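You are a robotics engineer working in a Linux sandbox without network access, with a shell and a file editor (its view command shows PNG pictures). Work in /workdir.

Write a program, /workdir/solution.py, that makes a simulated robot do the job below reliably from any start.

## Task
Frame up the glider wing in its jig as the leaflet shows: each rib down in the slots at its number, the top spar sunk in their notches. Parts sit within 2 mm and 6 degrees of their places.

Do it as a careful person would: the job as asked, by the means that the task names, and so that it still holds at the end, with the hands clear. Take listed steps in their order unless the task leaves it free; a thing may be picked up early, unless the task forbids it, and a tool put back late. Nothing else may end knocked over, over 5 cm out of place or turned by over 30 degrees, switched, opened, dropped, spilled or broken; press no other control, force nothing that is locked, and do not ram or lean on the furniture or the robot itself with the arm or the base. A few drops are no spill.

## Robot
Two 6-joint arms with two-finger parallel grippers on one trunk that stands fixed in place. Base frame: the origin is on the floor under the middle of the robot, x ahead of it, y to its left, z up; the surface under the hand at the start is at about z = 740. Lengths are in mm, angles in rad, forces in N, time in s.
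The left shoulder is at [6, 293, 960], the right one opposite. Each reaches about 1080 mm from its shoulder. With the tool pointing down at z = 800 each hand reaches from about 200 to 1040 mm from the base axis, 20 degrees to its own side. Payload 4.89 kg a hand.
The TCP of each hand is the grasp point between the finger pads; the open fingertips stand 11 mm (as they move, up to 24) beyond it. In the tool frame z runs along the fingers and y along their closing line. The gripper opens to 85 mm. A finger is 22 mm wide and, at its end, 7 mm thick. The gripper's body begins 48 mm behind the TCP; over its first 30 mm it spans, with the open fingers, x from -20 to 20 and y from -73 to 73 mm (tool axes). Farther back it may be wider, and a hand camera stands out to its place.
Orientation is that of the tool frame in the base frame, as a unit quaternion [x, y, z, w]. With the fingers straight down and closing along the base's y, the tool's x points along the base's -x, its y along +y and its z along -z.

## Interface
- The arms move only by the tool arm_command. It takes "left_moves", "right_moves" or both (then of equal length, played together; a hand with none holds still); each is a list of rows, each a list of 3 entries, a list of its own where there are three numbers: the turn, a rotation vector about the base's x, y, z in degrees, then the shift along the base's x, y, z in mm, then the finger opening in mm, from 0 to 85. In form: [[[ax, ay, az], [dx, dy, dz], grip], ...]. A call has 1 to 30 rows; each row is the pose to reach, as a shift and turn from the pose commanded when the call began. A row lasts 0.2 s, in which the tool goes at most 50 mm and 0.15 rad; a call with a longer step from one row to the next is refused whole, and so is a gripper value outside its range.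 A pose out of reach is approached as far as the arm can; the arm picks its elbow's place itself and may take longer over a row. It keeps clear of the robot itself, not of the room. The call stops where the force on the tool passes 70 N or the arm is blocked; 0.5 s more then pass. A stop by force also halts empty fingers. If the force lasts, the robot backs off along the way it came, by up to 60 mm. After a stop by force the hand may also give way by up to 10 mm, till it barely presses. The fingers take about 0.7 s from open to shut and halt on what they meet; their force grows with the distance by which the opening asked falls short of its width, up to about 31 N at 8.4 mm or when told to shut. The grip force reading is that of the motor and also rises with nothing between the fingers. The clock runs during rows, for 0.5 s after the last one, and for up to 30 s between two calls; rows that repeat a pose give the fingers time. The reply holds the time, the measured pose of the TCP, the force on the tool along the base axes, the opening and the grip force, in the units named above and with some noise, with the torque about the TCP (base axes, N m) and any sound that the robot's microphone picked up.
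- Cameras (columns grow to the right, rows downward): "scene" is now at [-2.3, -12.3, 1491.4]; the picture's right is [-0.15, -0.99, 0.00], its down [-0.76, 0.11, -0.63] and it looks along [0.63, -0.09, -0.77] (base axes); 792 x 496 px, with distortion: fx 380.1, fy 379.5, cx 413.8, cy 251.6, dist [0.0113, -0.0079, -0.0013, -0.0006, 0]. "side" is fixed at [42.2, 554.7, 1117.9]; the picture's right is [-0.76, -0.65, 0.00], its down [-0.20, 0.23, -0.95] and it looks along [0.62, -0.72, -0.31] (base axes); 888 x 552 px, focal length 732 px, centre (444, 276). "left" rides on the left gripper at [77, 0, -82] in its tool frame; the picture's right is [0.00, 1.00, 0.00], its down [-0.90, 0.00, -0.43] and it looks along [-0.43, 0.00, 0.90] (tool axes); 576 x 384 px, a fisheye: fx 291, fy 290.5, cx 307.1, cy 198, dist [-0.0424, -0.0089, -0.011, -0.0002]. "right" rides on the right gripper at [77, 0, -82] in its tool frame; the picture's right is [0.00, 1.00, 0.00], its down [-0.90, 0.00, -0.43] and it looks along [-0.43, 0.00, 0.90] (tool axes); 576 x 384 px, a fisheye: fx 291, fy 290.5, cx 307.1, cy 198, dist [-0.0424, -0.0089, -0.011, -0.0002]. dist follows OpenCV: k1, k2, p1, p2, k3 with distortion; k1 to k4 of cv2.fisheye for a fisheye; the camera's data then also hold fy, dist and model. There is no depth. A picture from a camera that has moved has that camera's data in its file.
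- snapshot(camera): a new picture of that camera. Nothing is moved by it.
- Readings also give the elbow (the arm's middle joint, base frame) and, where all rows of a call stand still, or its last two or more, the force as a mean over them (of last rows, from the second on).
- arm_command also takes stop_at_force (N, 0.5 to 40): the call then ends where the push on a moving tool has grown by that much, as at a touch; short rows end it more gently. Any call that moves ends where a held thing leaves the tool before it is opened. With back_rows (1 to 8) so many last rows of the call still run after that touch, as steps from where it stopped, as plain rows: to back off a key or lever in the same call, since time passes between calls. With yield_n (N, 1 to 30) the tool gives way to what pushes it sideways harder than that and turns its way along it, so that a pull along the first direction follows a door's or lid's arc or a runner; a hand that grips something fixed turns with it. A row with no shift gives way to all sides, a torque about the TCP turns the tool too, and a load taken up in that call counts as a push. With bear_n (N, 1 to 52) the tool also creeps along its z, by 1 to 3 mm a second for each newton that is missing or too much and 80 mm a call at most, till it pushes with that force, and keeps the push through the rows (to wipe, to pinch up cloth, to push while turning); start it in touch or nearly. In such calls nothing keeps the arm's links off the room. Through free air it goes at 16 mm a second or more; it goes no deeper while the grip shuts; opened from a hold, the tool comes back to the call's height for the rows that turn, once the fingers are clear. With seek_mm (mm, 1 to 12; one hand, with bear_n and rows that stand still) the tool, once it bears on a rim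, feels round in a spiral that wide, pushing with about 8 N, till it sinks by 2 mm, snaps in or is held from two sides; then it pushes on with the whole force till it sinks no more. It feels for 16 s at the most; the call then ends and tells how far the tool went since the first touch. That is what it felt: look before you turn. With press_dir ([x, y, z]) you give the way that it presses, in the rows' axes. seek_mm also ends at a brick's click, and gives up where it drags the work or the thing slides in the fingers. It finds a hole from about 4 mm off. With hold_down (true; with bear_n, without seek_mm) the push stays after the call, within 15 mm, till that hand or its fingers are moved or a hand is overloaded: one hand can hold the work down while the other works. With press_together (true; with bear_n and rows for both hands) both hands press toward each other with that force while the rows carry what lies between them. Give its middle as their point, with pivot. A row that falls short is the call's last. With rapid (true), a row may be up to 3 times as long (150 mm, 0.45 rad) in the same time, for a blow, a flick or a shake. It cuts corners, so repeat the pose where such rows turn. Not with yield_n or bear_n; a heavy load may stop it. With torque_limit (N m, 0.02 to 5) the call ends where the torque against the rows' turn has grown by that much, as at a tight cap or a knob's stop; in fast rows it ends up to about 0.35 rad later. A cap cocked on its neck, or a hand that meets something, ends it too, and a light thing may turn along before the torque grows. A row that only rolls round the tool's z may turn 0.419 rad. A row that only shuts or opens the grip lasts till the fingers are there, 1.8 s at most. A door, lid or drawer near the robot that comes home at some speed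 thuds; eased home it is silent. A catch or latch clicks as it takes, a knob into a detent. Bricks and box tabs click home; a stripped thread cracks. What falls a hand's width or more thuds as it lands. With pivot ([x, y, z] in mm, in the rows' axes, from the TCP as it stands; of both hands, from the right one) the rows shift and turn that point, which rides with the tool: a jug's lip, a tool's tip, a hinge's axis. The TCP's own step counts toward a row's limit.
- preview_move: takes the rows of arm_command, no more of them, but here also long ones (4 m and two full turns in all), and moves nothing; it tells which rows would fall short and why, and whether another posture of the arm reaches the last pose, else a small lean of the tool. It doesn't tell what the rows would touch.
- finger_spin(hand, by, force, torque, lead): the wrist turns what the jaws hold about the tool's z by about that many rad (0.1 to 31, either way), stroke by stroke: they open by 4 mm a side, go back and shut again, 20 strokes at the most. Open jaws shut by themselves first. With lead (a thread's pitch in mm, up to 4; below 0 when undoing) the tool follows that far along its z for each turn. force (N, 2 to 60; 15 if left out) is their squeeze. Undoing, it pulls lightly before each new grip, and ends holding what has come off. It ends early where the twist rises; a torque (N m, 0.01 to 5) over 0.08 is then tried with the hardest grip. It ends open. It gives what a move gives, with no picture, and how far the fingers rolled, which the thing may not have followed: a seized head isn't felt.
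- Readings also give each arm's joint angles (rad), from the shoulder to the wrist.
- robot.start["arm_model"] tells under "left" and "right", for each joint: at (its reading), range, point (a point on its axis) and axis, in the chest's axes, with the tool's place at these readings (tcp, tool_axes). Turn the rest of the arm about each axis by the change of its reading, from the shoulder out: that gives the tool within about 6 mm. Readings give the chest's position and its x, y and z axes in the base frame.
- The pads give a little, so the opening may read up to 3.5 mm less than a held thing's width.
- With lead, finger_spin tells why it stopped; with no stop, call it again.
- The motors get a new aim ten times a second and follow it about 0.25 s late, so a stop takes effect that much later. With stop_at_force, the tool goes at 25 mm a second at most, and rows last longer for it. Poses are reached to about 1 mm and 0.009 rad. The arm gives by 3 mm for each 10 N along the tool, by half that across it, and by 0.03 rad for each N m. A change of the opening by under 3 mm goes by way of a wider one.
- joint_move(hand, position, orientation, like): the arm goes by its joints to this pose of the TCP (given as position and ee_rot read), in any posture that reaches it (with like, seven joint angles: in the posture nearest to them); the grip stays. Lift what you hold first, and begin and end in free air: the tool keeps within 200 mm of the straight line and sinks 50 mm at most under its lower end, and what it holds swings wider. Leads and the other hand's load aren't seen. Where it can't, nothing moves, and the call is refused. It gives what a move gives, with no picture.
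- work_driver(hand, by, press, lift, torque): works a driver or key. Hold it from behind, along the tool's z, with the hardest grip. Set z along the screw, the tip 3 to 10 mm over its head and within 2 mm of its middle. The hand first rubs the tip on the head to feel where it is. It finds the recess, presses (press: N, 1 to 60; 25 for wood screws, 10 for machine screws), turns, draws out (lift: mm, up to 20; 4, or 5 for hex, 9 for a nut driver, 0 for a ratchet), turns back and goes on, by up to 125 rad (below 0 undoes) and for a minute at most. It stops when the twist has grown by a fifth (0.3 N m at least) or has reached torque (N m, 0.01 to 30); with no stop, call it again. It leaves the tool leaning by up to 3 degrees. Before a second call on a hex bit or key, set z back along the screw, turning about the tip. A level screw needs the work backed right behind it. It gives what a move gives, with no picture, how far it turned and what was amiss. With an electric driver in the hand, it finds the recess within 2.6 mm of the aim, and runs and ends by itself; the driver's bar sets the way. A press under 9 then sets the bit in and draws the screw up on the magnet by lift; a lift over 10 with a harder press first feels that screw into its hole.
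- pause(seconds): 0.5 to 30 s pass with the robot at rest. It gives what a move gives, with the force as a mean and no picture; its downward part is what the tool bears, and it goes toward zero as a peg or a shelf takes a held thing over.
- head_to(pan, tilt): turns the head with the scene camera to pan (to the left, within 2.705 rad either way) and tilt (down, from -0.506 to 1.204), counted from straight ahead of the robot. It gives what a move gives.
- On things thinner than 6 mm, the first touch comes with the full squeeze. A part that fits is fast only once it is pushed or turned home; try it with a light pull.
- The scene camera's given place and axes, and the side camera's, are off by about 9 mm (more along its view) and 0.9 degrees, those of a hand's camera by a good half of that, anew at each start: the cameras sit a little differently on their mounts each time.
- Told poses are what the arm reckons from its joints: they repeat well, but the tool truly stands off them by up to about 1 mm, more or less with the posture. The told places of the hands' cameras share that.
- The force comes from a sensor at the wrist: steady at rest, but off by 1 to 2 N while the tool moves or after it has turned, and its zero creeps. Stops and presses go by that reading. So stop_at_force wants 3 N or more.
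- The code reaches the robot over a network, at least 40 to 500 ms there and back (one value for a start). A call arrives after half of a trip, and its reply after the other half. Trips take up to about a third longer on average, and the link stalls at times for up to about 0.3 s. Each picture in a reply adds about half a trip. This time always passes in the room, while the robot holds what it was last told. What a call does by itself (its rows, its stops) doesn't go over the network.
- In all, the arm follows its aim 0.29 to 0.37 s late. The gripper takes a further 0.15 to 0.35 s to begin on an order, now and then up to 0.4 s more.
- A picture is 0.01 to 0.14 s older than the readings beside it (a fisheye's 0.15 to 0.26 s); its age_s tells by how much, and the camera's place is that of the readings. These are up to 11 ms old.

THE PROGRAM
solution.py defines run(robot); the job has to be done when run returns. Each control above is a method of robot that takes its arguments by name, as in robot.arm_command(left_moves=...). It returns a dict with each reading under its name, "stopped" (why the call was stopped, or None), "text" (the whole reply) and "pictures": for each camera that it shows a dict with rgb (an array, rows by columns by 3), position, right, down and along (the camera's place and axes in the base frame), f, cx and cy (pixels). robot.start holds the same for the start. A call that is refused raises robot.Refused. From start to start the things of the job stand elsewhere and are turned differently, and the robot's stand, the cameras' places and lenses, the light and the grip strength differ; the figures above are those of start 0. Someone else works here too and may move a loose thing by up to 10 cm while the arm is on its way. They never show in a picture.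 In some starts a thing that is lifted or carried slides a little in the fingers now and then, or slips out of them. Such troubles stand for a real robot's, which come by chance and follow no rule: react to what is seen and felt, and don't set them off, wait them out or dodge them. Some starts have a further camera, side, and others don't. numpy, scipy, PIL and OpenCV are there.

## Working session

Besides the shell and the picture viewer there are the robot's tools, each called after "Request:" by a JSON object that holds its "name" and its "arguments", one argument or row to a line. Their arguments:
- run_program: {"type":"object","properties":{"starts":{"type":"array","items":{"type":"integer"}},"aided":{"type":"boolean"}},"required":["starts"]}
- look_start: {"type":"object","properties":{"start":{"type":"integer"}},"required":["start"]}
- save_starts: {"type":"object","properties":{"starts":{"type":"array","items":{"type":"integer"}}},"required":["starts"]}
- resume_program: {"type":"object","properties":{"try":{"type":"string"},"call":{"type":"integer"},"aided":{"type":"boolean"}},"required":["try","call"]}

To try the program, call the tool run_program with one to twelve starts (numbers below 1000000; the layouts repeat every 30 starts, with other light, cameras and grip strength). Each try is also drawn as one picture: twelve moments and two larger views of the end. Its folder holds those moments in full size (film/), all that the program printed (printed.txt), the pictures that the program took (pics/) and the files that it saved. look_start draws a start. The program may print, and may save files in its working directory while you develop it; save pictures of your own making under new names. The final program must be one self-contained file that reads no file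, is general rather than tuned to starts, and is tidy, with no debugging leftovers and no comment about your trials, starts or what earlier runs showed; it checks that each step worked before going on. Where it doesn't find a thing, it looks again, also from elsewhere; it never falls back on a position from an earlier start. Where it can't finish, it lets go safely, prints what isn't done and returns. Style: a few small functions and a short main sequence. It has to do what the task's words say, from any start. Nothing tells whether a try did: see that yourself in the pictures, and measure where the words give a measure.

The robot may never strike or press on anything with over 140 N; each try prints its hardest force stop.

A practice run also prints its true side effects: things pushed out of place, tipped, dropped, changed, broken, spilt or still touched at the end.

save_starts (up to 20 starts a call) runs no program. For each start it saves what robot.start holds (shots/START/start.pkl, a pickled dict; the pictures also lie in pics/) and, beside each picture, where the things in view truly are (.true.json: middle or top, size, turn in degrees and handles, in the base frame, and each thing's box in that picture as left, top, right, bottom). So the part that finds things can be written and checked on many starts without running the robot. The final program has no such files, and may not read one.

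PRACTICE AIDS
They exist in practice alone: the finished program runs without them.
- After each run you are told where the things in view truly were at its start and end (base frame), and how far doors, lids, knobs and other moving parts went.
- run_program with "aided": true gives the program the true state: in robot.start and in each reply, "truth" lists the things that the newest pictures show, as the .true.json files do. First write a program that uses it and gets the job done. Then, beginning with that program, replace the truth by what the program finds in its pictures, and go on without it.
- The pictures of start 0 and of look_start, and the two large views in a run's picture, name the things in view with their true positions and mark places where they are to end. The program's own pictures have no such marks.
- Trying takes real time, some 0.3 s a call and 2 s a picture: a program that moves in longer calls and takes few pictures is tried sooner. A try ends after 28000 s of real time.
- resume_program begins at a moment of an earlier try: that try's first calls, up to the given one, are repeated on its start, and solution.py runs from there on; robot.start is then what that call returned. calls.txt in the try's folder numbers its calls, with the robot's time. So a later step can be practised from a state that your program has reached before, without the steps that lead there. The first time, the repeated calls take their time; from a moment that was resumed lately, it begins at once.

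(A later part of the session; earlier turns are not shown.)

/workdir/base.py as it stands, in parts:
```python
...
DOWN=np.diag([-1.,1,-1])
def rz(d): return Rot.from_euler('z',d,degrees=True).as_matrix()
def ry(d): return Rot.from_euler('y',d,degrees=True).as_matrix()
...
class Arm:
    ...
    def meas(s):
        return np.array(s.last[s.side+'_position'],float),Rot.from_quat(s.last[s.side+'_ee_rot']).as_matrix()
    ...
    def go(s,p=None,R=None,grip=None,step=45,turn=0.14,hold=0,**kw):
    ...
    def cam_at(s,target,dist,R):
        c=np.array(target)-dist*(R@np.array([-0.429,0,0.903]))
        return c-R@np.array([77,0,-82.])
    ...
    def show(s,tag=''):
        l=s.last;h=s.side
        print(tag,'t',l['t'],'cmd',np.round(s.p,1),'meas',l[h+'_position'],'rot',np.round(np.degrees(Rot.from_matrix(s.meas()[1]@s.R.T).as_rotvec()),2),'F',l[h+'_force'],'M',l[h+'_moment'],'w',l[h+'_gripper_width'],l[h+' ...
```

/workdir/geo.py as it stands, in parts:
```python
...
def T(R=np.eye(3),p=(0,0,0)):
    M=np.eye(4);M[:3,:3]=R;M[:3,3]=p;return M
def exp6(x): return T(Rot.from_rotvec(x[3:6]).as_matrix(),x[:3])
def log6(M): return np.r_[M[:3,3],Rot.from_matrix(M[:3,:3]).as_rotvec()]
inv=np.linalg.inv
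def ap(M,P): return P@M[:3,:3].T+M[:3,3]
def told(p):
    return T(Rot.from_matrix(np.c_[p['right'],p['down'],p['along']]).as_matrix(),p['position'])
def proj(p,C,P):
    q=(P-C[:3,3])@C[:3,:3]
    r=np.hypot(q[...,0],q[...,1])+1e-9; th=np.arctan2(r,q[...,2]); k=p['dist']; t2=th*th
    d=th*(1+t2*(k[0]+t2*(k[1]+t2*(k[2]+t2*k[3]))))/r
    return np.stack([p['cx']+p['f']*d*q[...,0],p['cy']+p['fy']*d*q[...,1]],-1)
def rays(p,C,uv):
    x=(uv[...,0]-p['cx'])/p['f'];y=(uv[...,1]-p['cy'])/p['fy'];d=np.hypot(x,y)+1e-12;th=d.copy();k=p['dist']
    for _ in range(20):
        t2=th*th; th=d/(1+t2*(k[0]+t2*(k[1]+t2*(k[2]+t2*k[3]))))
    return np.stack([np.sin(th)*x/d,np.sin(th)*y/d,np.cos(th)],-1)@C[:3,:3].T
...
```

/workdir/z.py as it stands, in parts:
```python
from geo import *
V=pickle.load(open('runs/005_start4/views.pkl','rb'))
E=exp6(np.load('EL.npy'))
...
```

View /workdir/pics/a.png

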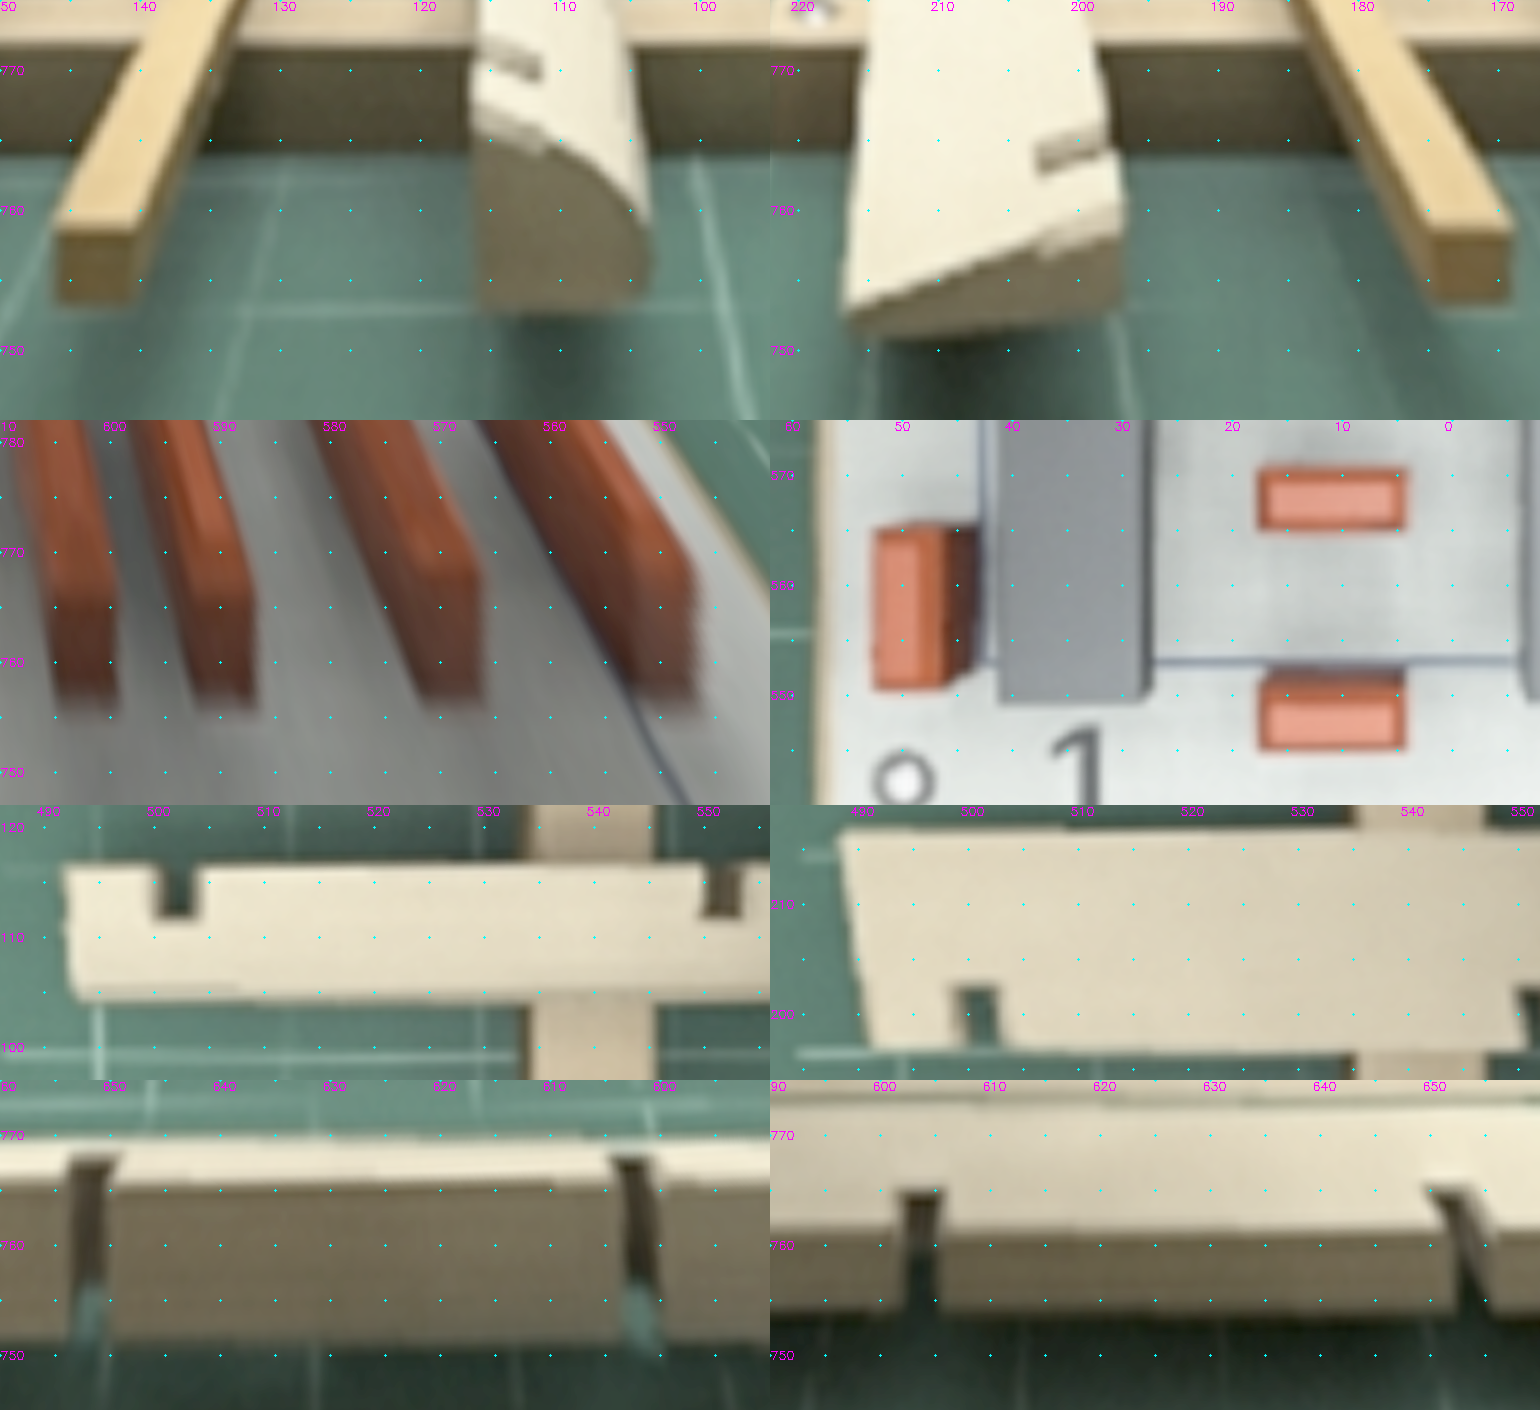

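```bash
cd /workdir; cat > edge.py <<'E'
from geo import *
from scipy.spatial import ConvexHull
COL=dict(mat=(70,115,95),table=(215,190,155),paper=(225,225,225),shim=(115,118,125),red=(205,95,65),balsa=(230,212,175),spruce=(220,180,115),rib=(150,110,75),rack=(205,175,130),black=(35,35,35))
class Shape:
    def __init__(s,solids,step=3.0):
        s.planes=np.zeros((len(solids),16,4)); s.planes[...,3]=-1; s.col=np.array([COL[c] for c,_ in solids],float)
        rec=[];off=0
        for k,(c,v) in enumerate(solids):
            h=ConvexHull(v); eq=h.equations
            u=eq[np.unique(np.round(eq,4)+0.0,axis=0,return_index=True)[1]]; s.planes[k,:len(u)]=u
            for a,nb in enumerate(h.neighbors):
                for b in nb:
                    if a<b and eq[a,:3]@eq[b,:3]<0.99999:
                        i,j=np.intersect1d(h.simplices[a],h.simplices[b]); L=np.linalg.norm(v[j]-v[i])
                        if L<2.4: continue
                        n=max(1,int(round(L/step))) if L>8 else int(L/1.6)
                        for f in (np.arange(n)+1)/(n+1): rec.append((off+i,off+j,f,k,*eq[a,:3],*eq[b,:3]))
            off+=len(v)
        rec=np.array(rec); s.rec=rec; P,_=s.points(solids); n1,n2=rec[:,4:7],rec[:,7:10]
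        keep=~s.inside(P+0.05*(n1+n2)) 
        conc=np.zeros(len(P),bool)
        for a,b in((n1,n2),(n2,n1)):
            d=b-a*(a*b).sum(1)[:,None]; d/=np.linalg.norm(d,axis=1)[:,None]
            keep&=~s.inside(P+0.1*d-0.05*a)
            conc|=s.inside(P+0.1*d+0.1*a)&~s.inside(P-0.1*d+0.1*a)
        s.rec=rec[keep|conc]; s.P,s.D=s.points(solids); s.k=s.rec[:,3].astype(int)
    def points(s,solids):
        v=np.concatenate([x for _,x in solids]); a,b=v[s.rec[:,0].astype(int)],v[s.rec[:,1].astype(int)]
        return a+(b-a)*s.rec[:,2:3],(b-a)/np.linalg.norm(b-a,axis=1)[:,None]
    def inside(s,P): return ((s.planes[...,:3]@P.T+s.planes[...,3:]).max(1)<0).any(0)
    def cast(s,o,d):
        best=np.full(len(d),np.inf);col=np.zeros((len(d),3));nor=np.zeros((len(d),3))
        for pl,c in zip(s.planes,s.col):
            pl=pl[np.abs(pl[:,:3]).sum(1)>0]
            den=d@pl[:,:3].T+1e-12; t=-(pl[:,:3]@o+pl[:,3])/den
            ti=np.where(den<0,t,-np.inf); k=ti.argmax(1); ti=ti.max(1)
            hit=(ti<np.where(den>0,t,np.inf).min(1))&(ti>0)&(ti<best)
            best[hit]=ti[hit];col[hit]=c;nor[hit]=pl[k[hit],:3]
        return best,col,nor
def cast(scene,o,d):
    best=np.full(len(d),1e4);col=np.tile(np.array(COL['mat'],float),(len(d),1))
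    for sh,M in scene:
        t,c,n=sh.cast(ap(inv(M),o),d@M[:3,:3]); h=t<best
        best[h]=t[h]; col[h]=(c*(0.45+0.55*np.clip(n@M[2,:3],0,1))[:,None])[h]
    return best,col
def box(x0,x1,y0,y1,z0,z1): return np.array([[x,y,z] for x in(x0,x1) for y in(y0,y1) for z in(z0,z1)],float)
def fingers_mask(p):
    if 'mask' not in p:
        m=np.zeros(p['rgb'].shape[:2],np.uint8)
        cv2.fillPoly(m,[np.array([[60,384],[70,300],[150,280],[160,245],[225,245],[225,384]]),np.array([[380,384],[385,245],[450,245],[460,280],[545,300],[550,384]])],1)
        Y,X=np.indices(m.shape); m[np.hypot(X-p['cx'],Y-p['cy'])>280]=1; m[:5]=1;m[-14:]=1;m[:,:5]=1;m[:,-5:]=1
        p['mask']=m
    return p['mask']
GAM=1.0
def measure(p,C,sh,M,scene,rng):
    P=ap(M,sh.P);D=sh.D@M[:3,:3].T;o=C[:3,3]
    uv=proj(p,C,P);t=proj(p,C,P+0.1*D)-uv;tl=np.linalg.norm(t,axis=1);n=np.c_[-t[:,1],t[:,0]]/tl[:,None]
    L=np.linalg.norm(P-o,axis=1);d=(P-o)/L[:,None]
    ok=(ndi.map_coordinates(fingers_mask(p),uv.T[::-1],order=0,cval=1)==0)&(abs((d*D).sum(1))<0.93)
    i=np.flatnonzero(ok); i=i[cast(scene,o,d[i])[0]>L[i]-0.2]
    c={k:cast(scene,o,rays(p,C,uv[i]+k*n[i]))[1] for k in(-2.2,-0.3,0.3,2.2)}
    w=c[0.3]-c[-0.3];wl=np.linalg.norm(w,axis=1)
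    ok=(wl>35)&(np.linalg.norm(c[2.2]-c[0.3],axis=1)<0.3*wl)&(np.linalg.norm(c[-2.2]-c[-0.3],axis=1)<0.3*wl)
    i=i[ok];w=w[ok]/wl[ok,None]
    if not len(i): return i,uv[i],n[i]
    u=np.arange(-rng-2,rng+2.01,0.25); g=(uv[i,None]+u[:,None]*n[i,None]).astype(np.float32)
    im=(255*(p['rgb']/255.)**GAM).astype(np.float32)
    s=(cv2.remap(im,g[...,0],g[...,1],cv2.INTER_CUBIC)*w[:,None]).sum(2)
    gr=ndi.gaussian_filter1d(s,2.5,axis=1,order=1)[:,7:-7]*4;u=u[7:-7]
    k=(gr*np.exp(-0.5*(u/rng)**2)*(gr>=np.roll(gr,1,1))*(gr>=np.roll(gr,-1,1)))[:,1:-1].argmax(1)+1;r=np.arange(len(k))
    a,b,cc=gr[r,k-1],gr[r,k],gr[r,k+1];ok=(b>4)&(b>=a)&(b>=cc)
    off=u[k]+0.25*0.5*(a-cc)/np.minimum(a-2*b+cc,-1e-6)
    return i[ok],(uv[i]+off[:,None]*n[i])[ok],n[i][ok]
def draw(p,C,items,scene,sc=3,obs=None):
    a=cv2.resize(p['rgb'][...,::-1],None,fx=sc,fy=sc,interpolation=cv2.INTER_CUBIC)
    for sh,M in items:
        P=ap(M,sh.P);o=C[:3,3];L=np.linalg.norm(P-o,axis=1)
        for u in proj(p,C,P[cast(scene,o,(P-o)/L[:,None])[0]>L-0.2]): cv2.circle(a,tuple(int(round(x)) for x in (u+0.5)*sc-0.5),1,(255,0,255),-1)
    if obs is not None:
        for u in obs: cv2.circle(a,tuple(int(round(x)) for x in (u+0.5)*sc-0.5),1,(0,255,0),-1)
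    return a[::-1,::-1]
E
cat > fitjig.py <<'E'
from edge import *
import edge,sys
edge.GAM=float(sys.argv[1])
np.set_printoptions(suppress=True,precision=2,linewidth=150)
V=pickle.load(open('runs/005_start4/views.pkl','rb'))
E=exp6(np.load('EL.npy'))
# jig frame: x=0 on the spar line, z=0 shim top
Q=dict(bx0=-65,bx1=129,by=152,hs=6,hb=12,sw=7,sx0=-46,sx1=86,sl=9,gl=7,gt=3,g1=-47.6,g2=-27.4,g3=6.5,g5=62,g6=89,zL=8,zS=6,zT=5,ch=2.5,ct=1.2,cl=1.0,ey0=135.6,ey1=142,eLx=-37.5,eLw=7,eSw=3.5,eTx=75.5,eTw=10,ezL=9,ezS=7,ezT=7,ec=2.5,eo=0.3,el=1.0,eh=2.5)
def jig(q):
    S=[('paper',box(q['bx0'],q['bx1'],-q['by'],q['by'],-q['hs']-q['hb'],-q['hs']))]
    z0=-q['hs']
    for k in np.arange(6)-2.5: S.append(('shim',box(q['sx0'],q['sx1']+q['sl']*k,50*k-q['sw'],50*k+q['sw'],z0,0)))
    for sg in(-1,1):
        for x,z,a in[(q['g1'],q['zL'],0),(q['g2'],q['zL'],0),(-q['g3'],q['zS'],0),(q['g3'],q['zS'],0),(q['g5']+sg*18,q['zT'],-10.2),(q['g6']+sg*18,q['zT'],-10.2)]:
            t,l=q['gt'],q['gl']
            v=np.r_[box(-t,t,-l,l,z0,z-q['ch']),box(-t+q['ct'],t-q['ct'],-l+q['cl'],l-q['cl'],z,z)[::2]]
            S.append(('red',v@Rot.from_euler('z',a,degrees=True).as_matrix().T+[x,100*sg,0]))
        for x,w,z in[(q['eLx'],q['eLw'],q['ezL']),(0,q['eSw'],q['ezS']),(q['eTx']+sg*24.7,q['eTw'],q['ezT'])]:
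            v=np.r_[box(x-w,x+w,q['ey0'],q['ey1'],z0,z-q['eh']),box(x-w+q['el'],x+w-q['el'],q['ey0']+q['ec'],q['ey1']-q['eo'],z,z)[::2]]
            S.append(('red',v*[1,sg,1]))
    return S
J=T(p=[595,-89,758]);idx=list(range(12))+[15,17,20]
Cs=[inv(J)@told(V[i])@E for i in idx];K=list(Q);q0=np.array([Q[k] for k in K],float);q=q0.copy();I=np.eye(4)
for rng in(5,4,3,2,2,1.5):
    sh=Shape(jig(dict(zip(K,q))));O=[measure(V[i],C,sh,I,[(sh,I)],rng) for i,C in zip(idx,Cs)]
    dP=np.array([sh.points(jig(dict(zip(K,q+e*0.01))))[0]-sh.P for e in np.eye(len(K))])*100
    def res(x):
        P=sh.P+np.tensordot(x[:len(K)],dP,1)
        return np.concatenate([((proj(V[i],C@exp6(e),P[o[0]])-o[1])*o[2]).sum(1) for i,C,o,e in zip(idx,Cs,O,x[len(K):].reshape(-1,6))]+[(q+x[:len(K)]-q0)*0.2])
    r=least_squares(res,np.zeros(len(K)+6*len(idx)),loss='soft_l1',f_scale=0.2,x_scale='jac',max_nfev=12)
    q=q+r.x[:len(K)];Cs=[C@exp6(e) for C,e in zip(Cs,r.x[len(K):].reshape(-1,6))]
    for k in('eo','el','cl','ct'): q[K.index(k)]=max(q[K.index(k)],0.1)
    print(rng,len(r.fun),np.median(abs(r.fun)))
print({k:round(float(v),2) for k,v in zip(K,q)})
def he(x): return np.concatenate([log6(inv(J@exp6(x[6:])@C)@told(V[i])@exp6(x[:6]))*[1,1,1,150,150,150] for i,C in zip(idx,Cs)])
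r=least_squares(he,np.zeros(12));print(r.x*np.tile([1,1,1,57.3,57.3,57.3],2));print(r.fun.reshape(-1,6))
np.save('EL2.npy',r.x[:6])
cv2.imwrite('pics/a.png',draw(V[9],Cs[9],[(sh,I)],[(sh,I)],3,O[9][1])[100:1000,400:1700])
E
time python3 fitjig.py 2.2 | head -8;  python3 fitjig.py 1
```

```text
5 14706 0.16544987339936149
4 16016 0.15766957525569586
3 16475 0.15143702343703727
2 16508 0.14719704306820885
2 16629 0.1477094829931849
1.5 16589 0.14793452144579589
{'bx0': -64.49, 'bx1': 128.19, 'by': 151.36, 'hs': 7.96, 'hb': 7.7, 'sw': 6.91, 'sx0': -46.91, 'sx1': 88.4, 'sl': 8.97, 'gl': 7.07, 'gt': 3.07, 'g1': -47.39, 'g2': -27.46, 'g3': 6.5, 'g5': 61.93, 'g6': 88.76, 'zL': 7.16, 'zS': 5.12, 'zT': 5.19, 'ch': 1.72, 'ct': 1.58, 'cl': 1.55, 'ey0': 135.46, 'ey1': 142.01, 'eLx': -37.44, 'eLw': 7.51, 'eSw': 4.03, 'eTx': 75.51, 'eTw': 11.01, 'ezL': 7.12, 'ezS': 5.08, 'ezT': 5.15, 'ec': 1.57, 'eo': 1.58, 'el': 1.52, 'eh': 1.68}
[ 3.82 -5.4   2.18 -0.2   0.09 -0.62  0.03 -0.28  2.51  0.01 -0.1  -0.03]
5 14804 0.16401769284327183
4 15407 0.15069238360831083
3 15625 0.15028228162614996
2 15639 0.14790584861464123
2 15700 0.14886971082717593
1.5 15781 0.1476485602220953
{'bx0': -64.59, 'bx1': 128.31, 'by': 151.48, 'hs': 7.42, 'hb': 7.12, 'sw': 6.9, 'sx0': -46.77, 'sx1': 88.28, 'sl': 8.97, 'gl': 6.92, 'gt': 2.89, 'g1': -47.34, 'g2': -27.42, 'g3': 6.5, 'g5': 61.91, 'g6': 88.71, 'zL': 5.46, 'zS': 3.37, 'zT': 3.52, 'ch': 3.05, 'ct': 0.1, 'cl': 0.1, 'ey0': 135.42, 'ey1': 141.86, 'eLx': -37.42, 'eLw': 7.25, 'eSw': 3.77, 'eTx': 75.45, 'eTw': 10.8, 'ezL': 5.54, 'ezS': 3.54, 'ezT': 3.65, 'ec': -0.02, 'eo': 0.1, 'el': 0.1, 'eh': 4.08}
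[ 3.84 -5.42  2.38 -0.2   0.08 -0.63  0.03 -0.31  2.12 -0.01 -0.09 -0.02]
[[ 0.01 -0.1  -0.27 -0.   -0.08  0.04]
 [-0.03 -0.1   0.1  -0.04  0.07  0.07]
 [-0.06 -0.11  0.25 -0.24  0.07 -0.01]
 [-0.01 -0.26 -0.15 -0.15 -0.09 -0.01]
 [-0.01 -0.08  0.03 -0.18  0.05 -0.08]
 [-0.13 -0.16 -0.06 -0.11 -0.11  0.01]
 [ 0.78  0.13  0.55  0.19  0.08 -0.08]
 [-0.34  0.51 -0.17  0.22 -0.06  0.04]
 [-0.12  0.03 -0.04  0.28  0.05  0.03]
 [-0.08 -0.18 -0.39  0.11  0.04  0.08]
 [ 0.1  -0.04 -0.04  0.13 -0.09 -0.03]
 [ 0.03  0.    0.02  0.05  0.08  0.11]
 [-0.05 -0.5   0.3  -0.38 -0.01 -0.08]
 [ 0.03  1.11 -0.47 -0.03  0.33 -0.1 ]
 [-0.12 -0.25  0.35  0.16 -0.32  0.01]]
real	0m18.006s
user	0m27.486s
sys	0m0.421s
```

View /workdir/pics/a.png

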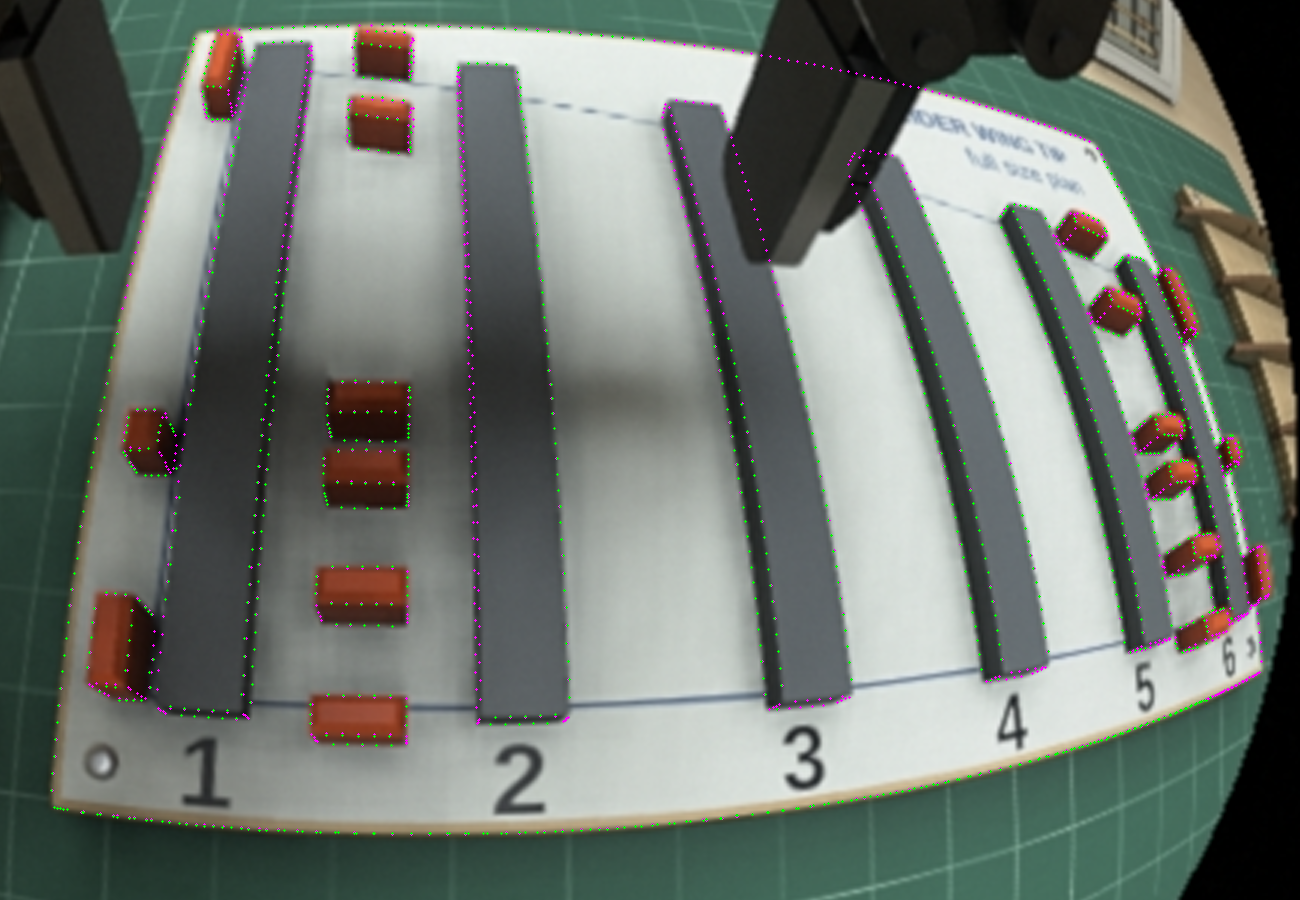

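```bash
cd /workdir; cat >> base.py <<'E'
    def exact(s,p,R,n=2):
        s.go(p,R,hold=1)
        for _ in range(n):
            m,Q=s.meas(); e=np.array(p)-m
            if np.linalg.norm(e)<0.2: break
            s.go(s.p+e,R@Q.T@s.R,hold=1); s.show('  corr')
E
cat base.py > solution.py; cat >> solution.py <<'E'
def run(robot):
    L=Arm(robot,'left'); A=Arm(robot,'right')
    out=[]
    def snap(A,tag):
        r=robot.snapshot(camera=A.side); p=r['pictures'][A.side]; p['tag']=tag;p['side']=A.side; p['reply']={k:v for k,v in r.items() if k!='pictures'}; out.append(p)
        print(tag,len(out)-1,[(t['name'][:4],t['centre'],t['yaw'],t['tilt']) for t in r.get('truth',[]) if np.linalg.norm(np.array(t['centre'])-Rr.p)<60])
    Rr=A
    L.go([450,300,1000])
    for yaw,y in((0,-89),(90,-100),(-90,-80)):
        R=rz(yaw)@ry(10)@DOWN
        A.go(A.cam_at([640,y,755],230,R),R,hold=1); snap(A,'cal')
    def job(name,p,yaw,op,q,yaw2,obs):
        R=rz(yaw)@DOWN; p=np.array(p,float); q=np.array(q,float)
        A.go(p+[0,0,40],R,grip=op,hold=1); snap(A,name+' pre')
        A.exact(p,R); A.show(name+' down')
        A.go(grip=0); A.go(hold=2); A.show(name+' grip'); snap(A,name+' grip')
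        A.go(p+[0,0,45],step=15); A.show(name+' lift')
        R=rz(yaw2)@DOWN
        A.go(q+[0,0,45],R,step=30); A.exact(q+[0,0,20],R); A.show(name+' over'); snap(A,name+' over')
        L.go(*obs,hold=1); L.show('obs'); snap(L,name+' obs')
        A.go(A.p-[0,0,22],step=4,stop_at_force=6); A.show(name+' in'); snap(L,name+' in')
        A.go(grip=op); A.show(name+' open'); A.go(A.p+[0,0,50],step=20); snap(A,name+' done')
    R=ry(-30)@DOWN
    so=(L.cam_at([595,-89,790],250,R),R)
    for name,p,op,q,yaw in[('LE',[626,109,774],26,[557.5,-89,782],-90),('S1',[626,143,776.5],18,[595,-89,784.5],-90),('TE',[626,206,774],32,[670.5,-89,782],-100.2)]:
        job(name,p,0,op,q,yaw,so); L.go([330,250,950])
    R=rz(-90)@ry(-30)@DOWN
    for k,x in enumerate([642,546,706,578,674,610]):
        ln=129-9*k; y=36-50*k
        job('rib%d'%(k+1),[x,-352-ln/2+36+10,744+8.5+24],90,16,[605,y,760+8.5+24],0,(L.cam_at([615,y,800],260,R),R))
    L.go([330,250,950],so[1])
    job('S2',[626,171,776.5],0,18,[595,-89,799.5],-90,so)
    pickle.dump(out,open('views.pkl','wb'))
E
```

```text
(no output)
```

Request:
{"name": "run_program", "arguments": {
  "starts": [4],
  "aided": true
}}

```text
start 4: the program ran to its end; ended at 265 s after 221 calls; force stops 2, the hardest at 70 N; side effects: none; picture: runs/006_start4/film.png
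truly, at the start (base frame, mm): leading edge strip middle [626.0, 109.0, 759.0], turned 0.0 degrees; spruce spar middle [626.0, 143.0, 755.0], turned 0.0 degrees; spruce spar middle [626.0, 171.0, 755.0], turned 0.0 degrees; trailing edge strip middle [626.0, 206.0, 756.0], turned 10.0 degrees; wing rib middle [642.0, -352.0, 755.0], turned 0.0 degrees; wing rib middle [546.0, -352.0, 755.0], turned 0.0 degrees; wing rib middle [706.0, -352.0, 755.0], turned 0.0 degrees; wing rib middle [578.0, -352.0, 755.0], turned 0.0 degrees; wing rib middle [674.0, -352.0, 755.0], turned 0.0 degrees; wing rib middle [610.0, -352.0, 755.0], turned 0.0 degrees; green receiver card middle [656.0, 324.0, 766.0], turned -90.0 degrees; red receiver card middle [656.0, 358.0, 766.0], turned -90.0 degrees; blue receiver card middle [656.0, 392.0, 766.0], turned -90.0 degrees; timer battery middle [556.0, 395.0, 752.0], turned -86.0 degrees; yellow receiver card middle [656.0, 426.0, 766.0], turned -90.0 degrees; timer antenna middle [501.0, 485.0, 776.0], turned 90.0 degrees
truly, at the end (base frame, mm): leading edge strip middle [568.0, -90.0, 770.0], turned -97.0 degrees; spruce spar middle [594.0, -90.0, 763.0], turned -90.0 degrees; spruce spar middle [598.0, -90.0, 792.0], turned -91.0 degrees; trailing edge strip middle [670.0, -89.0, 764.0], turned -90.0 degrees; wing rib middle [642.0, -352.0, 755.0], turned 0.0 degrees; wing rib middle [617.0, -17.0, 779.0], turned -88.0 degrees; wing rib middle [615.0, -66.0, 778.0], turned -88.0 degrees; wing rib middle [611.0, -115.0, 778.0], turned -89.0 degrees; wing rib middle [615.0, -173.0, 768.0], turned 0.0 degrees; wing rib middle [601.0, -214.0, 771.0], turned -89.0 degrees; wing leaflet middle [911.0, -189.0, 873.0], turned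 -92.0 degrees; green receiver card middle [656.0, 324.0, 766.0], turned -90.0 degrees
6 done 56 []
S2 pre 57 []
  corr t 246.2 cmd [626.4 171.1 776.7] meas [626.5, 170.7, 776.2] rot [-0.    0.23  0.11] F [-0.1, -0.3, -0.1] M [0.07, -0.01, 0.01] w 18.0 0.0
  corr t 247.3 cmd [625.9 171.4 777. ] meas [626.5, 170.7, 776.3] rot [ 0.   -0.23 -0.11] F [-0.5, -0.3, -0.3] M [0.03, -0.08, -0.01] w 18.0 0.0
S2 down t 247.3 cmd [625.9 171.4 777. ] meas [626.5, 170.7, 776.3] rot [ 0.   -0.23 -0.11] F [-0.5, -0.3, -0.3] M [0.03, -0.08, -0.01] w 18.0 0.0
S2 grip t 250.2 cmd [625.9 171.4 777. ] meas [625.5, 170.9, 776.3] rot [ 0.   -0.23 -0.11] F [-0.1, 0.1, 0.0] M [-0.04, -0.02, -0.02] w 5.9 35.5
S2 grip 58 [('spru', [626.0, 171.0, 755.0], 0.0, 0)]
S2 lift t 251.7 cmd [626.  171.  821.5] meas [625.8, 170.9, 821.2] rot [ 0.12  0.23 -0.11] F [0.2, -0.3, -0.2] M [0.06, 0.03, -0.01] w 5.9 35.5
  corr t 256.9 cmd [595.2 -88.9 819.8] meas [594.9, -89.0, 819.2] rot [ 0.16 -0.49  0.32] F [0.5, -0.3, 0.7] M [0.0, 0.12, 0.01] w 5.9 35.3
  corr t 258.0 cmd [595.3 -88.9 820.1] meas [596.0, -89.2, 820.1] rot [ 0.32 -0.16 -0.08] F [0.0, 0.0, 0.7] M [-0.04, 0.07, 0.01] w 5.9 35.5
S2 over t 258.0 cmd [595.3 -88.9 820.1] meas [596.0, -89.2, 820.1] rot [ 0.32 -0.16 -0.08] F [0.0, 0.0, 0.7] M [-0.04, 0.07, 0.01] w 5.9 35.5
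S2 over 59 [('lead', [568.0, -90.0, 770.0], -97.0, 53), ('spru', [594.0, -90.0, 763.0], -90.0, 0), ('spru', [596.0, -89.0, 799.0], -90.0, 1), ('wing', [615.0, -66.0, 778.0], -88.0, 8), ('wing', [610.0, -115.0, 778.0], -89.0, 8)]
obs t 261.0 cmd [496.9 -89.  899.4] meas [492.5, -52.3, 909.2] rot [ 0.06  2.82 -0.22] F [-0.2, 0.4, 0.5] M [-0.03, 0.03, 0.0] w 85.2 0.0
S2 obs 60 [('lead', [568.0, -90.0, 770.0], -97.0, 53), ('spru', [594.0, -90.0, 763.0], -90.0, 0), ('spru', [595.0, -90.0, 799.0], -90.0, 1), ('wing', [615.0, -66.0, 778.0], -88.0, 8), ('wing', [610.0, -115.0, 778.0], -89.0, 8)]
STOP stopped in row 4 (right hand): the force on the tool changed by as much as was asked; the commanded pose now lies on the row's line, as far along as the tool got
S2 in t 262.5 cmd [595.5 -88.5 815.5] meas [595.5, -88.5, 815.5] rot [0. 0. 0.] F [0.5, 0.1, 1.3] M [0.0, 0.05, 0.01] w 5.9 35.3
S2 in 61 [('lead', [568.0, -90.0, 770.0], -97.0, 54), ('spru', [594.0, -90.0, 763.0], -90.0, 0), ('spru', [595.0, -89.0, 794.0], -90.0, 1), ('wing', [615.0, -66.0, 778.0], -88.0, 8), ('wing', [611.0, -115.0, 778.0], -89.0, 8)]
S2 open t 263.9 cmd [595.5 -88.5 815.5] meas [595.4, -89.5, 815.6] rot [-0.49  0.    0.  ] F [-0.1, 0.1, 0.3] M [-0.02, 0.0, 0.02] w 18.0 0.1
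S2 done 62 []
```

```bash
cd /workdir; head -88 runs/006_start4/printed.txt | grep -v corr | sed 's/\.0//g; s/, /,/g' | cut -c1-190;  cat > sheet.py <<'E'
import sys,pickle,cv2,numpy as np
V=pickle.load(open(sys.argv[1],'rb')); cols=int(sys.argv[2]); sc=float(sys.argv[3]); ims=[]
for i in sys.argv[4:]:
    c=None
    if '@' in i: i,c=i.split('@'); c=list(map(int,c.split(',')))
    a=V[int(i)]['rgb'][::-1,::-1,::-1]
    if c: a=a[c[1]:c[3],c[0]:c[2]]
    a=cv2.resize(a,None,fx=sc,fy=sc,interpolation=cv2.INTER_CUBIC); cv2.putText(a,i+' '+V[int(i)].get('tag',''),(3,14),0,0.5,(0,255,255),1); ims.append(a)
while len(ims)%cols: ims.append(ims[0]*0)
cv2.imwrite('pics/a.png',np.vstack([np.hstack(ims[i:i+cols]) for i in range(0,len(ims),cols)]))
E
python3 sheet.py runs/006_start4/views.pkl 3 1 4 5 6 7 8 17 18 21 22
```

```text
cal 0 []
cal 1 []
cal 2 []
LE pre 3 [('lead',[626,109,759],0,0)]
LE down t 20.3 cmd [625.8 109.2 774.3] meas [626,109.3,773.8] rot [ 0.11 -0.12  0.34] F [0,0.2,0.6] M [-02,-01,03] w 26.4 0
LE grip t 23 cmd [625.8 109.2 774.3] meas [625.9,109.2,773.9] rot [ 0.23 -0.11 -0.12] F [0.2,0.1,0.6] M [-01,04,03] w 12.7 36.6
LE grip 4 [('lead',[626,109,759],0,0),('spru',[626,143,755],0,0)]
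LE lift t 24.4 cmd [626. 109. 819.] meas [626,108.9,818.5] rot [ 0.23 -0.11 -0.12] F [-0.1,0.1,-0.1] M [-01,-01,02] w 12.7 37.1
LE over t 30.8 cmd [557.3 -88.2 802. ] meas [557.7,-88.5,801.3] rot [-08  08 -0.  ] F [0.7,0.8,0.9] M [-0.17,0.18,05] w 12.7 36.6
LE over 5 [('lead',[558,-89,787],-90,0)]
obs t 33.4 cmd [496.9 -89.  899.4] meas [492.5,-52.9,908.3] rot [ 03  34 -0.11] F [-0.5,0.3,0.4] M [-04,-02,-02] w 85.2 0
LE obs 6 [('lead',[558,-89,787],-90,0)]
LE in t 34.4 cmd [557.3 -88.2 780. ] meas [557.7,-88.5,801.5] rot [ 08  08 -0.  ] F [0.1,-0.1,-0.1] M [02,01,0] w 12.7 36.3
LE in 7 [('lead',[558,-89,787],-90,0)]
LE open t 35.8 cmd [557.3 -88.2 780. ] meas [557.8,-88.5,801.5] rot [ 08  08 -0.  ] F [-0.1,0.1,-0.1] M [-03,-02,01] w 26.4 0
LE done 8 []
S1 pre 9 []
S1 down t 46.4 cmd [625.7 143.4 754.5] meas [625.3,142.9,776.9] rot [-0.23 -0.23 -0.23] F [-0.2,-0.6,-0.5] M [0.14,-09,-05] w 17.7 0.1
S1 grip t 49.2 cmd [625.7 143.4 754.5] meas [625.3,142.9,776.9] rot [-0.23 -0.23 -0.23] F [-0.3,-0.2,-0.9] M [0.1,-0.1,-03] w 5.9 35.8
S1 grip 10 [('spru',[626,143,755],0,0),('spru',[626,171,755],0,0)]
S1 lift t 51 cmd [626.  143.  821.5] meas [625.6,142.9,843.1] rot [-0.11  0.23 -0.23] F [-0.6,-0.5,-0.6] M [0.12,-0.15,-03] w 5.9 35.6
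S1 over t 57.3 cmd [594.6 -88.9 783. ] meas [594.2,-89.7,804.7] rot [08 0.24 0.16] F [0.4,0.1,-0.5] M [01,06,-01] w 5.9 35.4
S1 over 11 [('lead',[557,-90,767],-90,0),('spru',[594,-90,783],-90,0)]
obs t 60.1 cmd [496.9 -89.  899.4] meas [492.5,-53.1,908.5] rot [ 03  2.93 -0.11] F [-0.4,0.3,0.6] M [-04,01,-02] w 85.2 0
S1 obs 12 [('lead',[557,-90,767],-90,0),('spru',[594,-90,783],-90,0)]
S1 in t 62 cmd [594.6 -88.9 761. ] meas [594.6,-89.6,790.5] rot [08 0.24 0.16] F [-0.4,-0.4,0.5] M [05,-03,0] w 5.9 35.1
S1 in 13 [('lead',[557,-90,767],-90,0),('spru',[594,-90,769],-90,0)]
S1 open t 63.4 cmd [594.6 -88.9 761. ] meas [594.6,-89.6,790.6] rot [08 0.24 0.16] F [0,-0.6,0.5] M [07,02,0] w 18 0
S1 done 14 [('lead',[557,-90,767],-90,0),('spru',[594,-90,763],-90,0)]
TE pre 15 [('trai',[626,206,756],10,0)]
TE down t 74 cmd [626.  206.8 744.8] meas [626.1,205.7,774.2] rot [-0.23  0.11  0.11] F [-0.7,-0.7,-0.5] M [0.12,-0.18,-01] w 31.9 0.1
TE grip t 76.7 cmd [626.  206.8 744.8] meas [626.1,206.9,774.3] rot [-0.23  0.11 -0.  ] F [-0.6,-0.9,-0.3] M [0.16,-0.16,0] w 19.5 36.2
TE grip 16 [('spru',[626,171,755],0,0),('trai',[626,207,756],10,0)]
TE lift t 78.5 cmd [626. 206. 819.] meas [626,205.6,847.8] rot [-0.23  0.23 -0.  ] F [-0.6,-0.4,-0.8] M [09,-0.17,-01] w 19.5 36.6
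TE over t 85.1 cmd [670.4 -88.2 773. ] meas [670.4,-88.4,802.4] rot [-0.  -0.  -0.3] F [0,-0.3,-0.1] M [03,-01,0] w 19.5 37.1
TE over 17 [('trai',[671,-88,784],-90,1)]
obs t 87.9 cmd [496.9 -89.  899.4] meas [492.6,-53.4,908.8] rot [ 03  2.93 -0.11] F [-0.5,-0.1,0.4] M [02,-02,01] w 85.2 0
TE obs 18 [('trai',[671,-89,784],-90,1)]
STOP stopped in row 6 (right hand): the force on the tool changed by as much as was asked; the commanded pose now lies on the row's line,as far along as the tool got
TE in t 90 cmd [670.4 -88.8 785.5] meas [670.4,-88.8,785.5] rot [0. 0. 0.] F [-0.9,0.2,0.2] M [0,-09,-03] w 19.5 36.2
TE in 19 [('trai',[670,-89,767],-90,1)]
TE open t 91.5 cmd [670.4 -88.8 785.5] meas [670.4,-88.7,785.6] rot [-0.57 -03  0.48] F [-0.7,-0.2,0.5] M [03,-0.1,01] w 32.5 0
TE done 20 []
rib1 pre 21 []
rib1 down t 101.1 cmd [ 606.6 -701.1  749.9] meas [659.8,-206.9,789.9] rot [ -0.29   09 -53.81] F [1.1,2.7,5.2] M [07,02,-04] w 16.1 1.4
rib1 grip t 103.7 cmd [ 606.6 -701.1  749.9] meas [659.3,-208,788.7] rot [ -0.36   0.19 -53.81] F [-1,1.5,3.6] M [-06,0,01] w 0 30.5
rib1 grip 22 []
rib1 lift t 104.9 cmd [ 642.  -370.5  821.5] meas [661.1,-196,791.1] rot [ -0.35   0.19 -53.36] F [-0.4,-0.3,0.3] M [02,-04,0] w 0 30
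rib1 over t 113 cmd [ 586.3 -138.5  842.9] meas [604.8,36,812.6] rot [ -0.17   0.26 -531] F [-1.3,-0.3,-0.4] M [08,-0.27,0] w 0 29.7
rib1 over 23 []
obs t 116.5 cmd [615.  142.3 915. ] meas [610.7,178,924.9] rot [ 31 -0.1  -0.39] F [-1.6,4.2,-4.5] M [-0.74,-0.25,0.16] w 85.2 0.1
rib1 obs 24 []
rib1 in t 118.5 cmd [ 586.3 -138.5  820.9] meas [605.3,36.2,790.5] rot [ -0.17   0.26 -531] F [0,0,-0.1] M [01,-02,0] w 0 29.6
rib1 in 25 []
rib1 open t 119.9 cmd [ 586.3 -138.5  820.9] meas [605.3,36.2,790.3] rot [ -0.17   0.26 -531] F [-0.2,0.1,0.3] M [0,-05,0] w 16.1 0
rib1 done 26 []
rib2 pre 27 []
STOP stopped in row 2 (right hand): the force on the tool passed its limit at 70 N (the readings are from after the stop); the commanded pose is now the measured one
STOP stopped in row 3 (right hand): the force on the tool passed its limit at 70 N (the readings are from after the stop); the commanded pose is now the measured one
rib2 down t 127.7 cmd [ 546.  -366.   776.5] meas [546.2,-365.8,776.4] rot [ 08 -0.24  0.16] F [-0.2,-0.1,-0.3] M [07,-0.11,-02] w 15.5 0
rib2 grip t 130.4 cmd [ 546.  -366.   776.5] meas [546.1,-365.6,776.3] rot [ 08 -0.24  0.16] F [-0.4,0.3,-0.5] M [02,-0.13,-04] w 2.8 32.4
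rib2 grip 28 [('wing',[546,-352,755],0,0),('wing',[578,-352,755],0,0)]
rib2 lift t 131.8 cmd [ 546.  -366.   821.5] meas [546.1,-365.6,821.7] rot [ 08 -0.24  0.16] F [-0.4,-0.3,-0.2] M [0.12,-0.13,-02] w 2.8 32
rib2 over t 138.1 cmd [604.5 -15.2 812. ] meas [604.3,-14.7,811.5] rot [-0.11  0.11  0.  ] F [0.2,0.4,-0.2] M [-03,02,0] w 2.8 32.3
rib2 over 29 [('wing',[618,-14,790],-90,1)]
obs t 139.6 cmd [615.   92.3 915. ] meas [610.6,128.5,924.8] rot [ 31 -0.22 -0.19] F [-1.2,4.3,-4.2] M [-0.71,-0.19,0.12] w 85.2 0.1
rib2 obs 30 [('wing',[618,-14,790],-90,1)]
STOP stopped in row 4 (right hand): the force on the tool changed by as much as was asked; the commanded pose now lies on the row's line,as far along as the tool got
```

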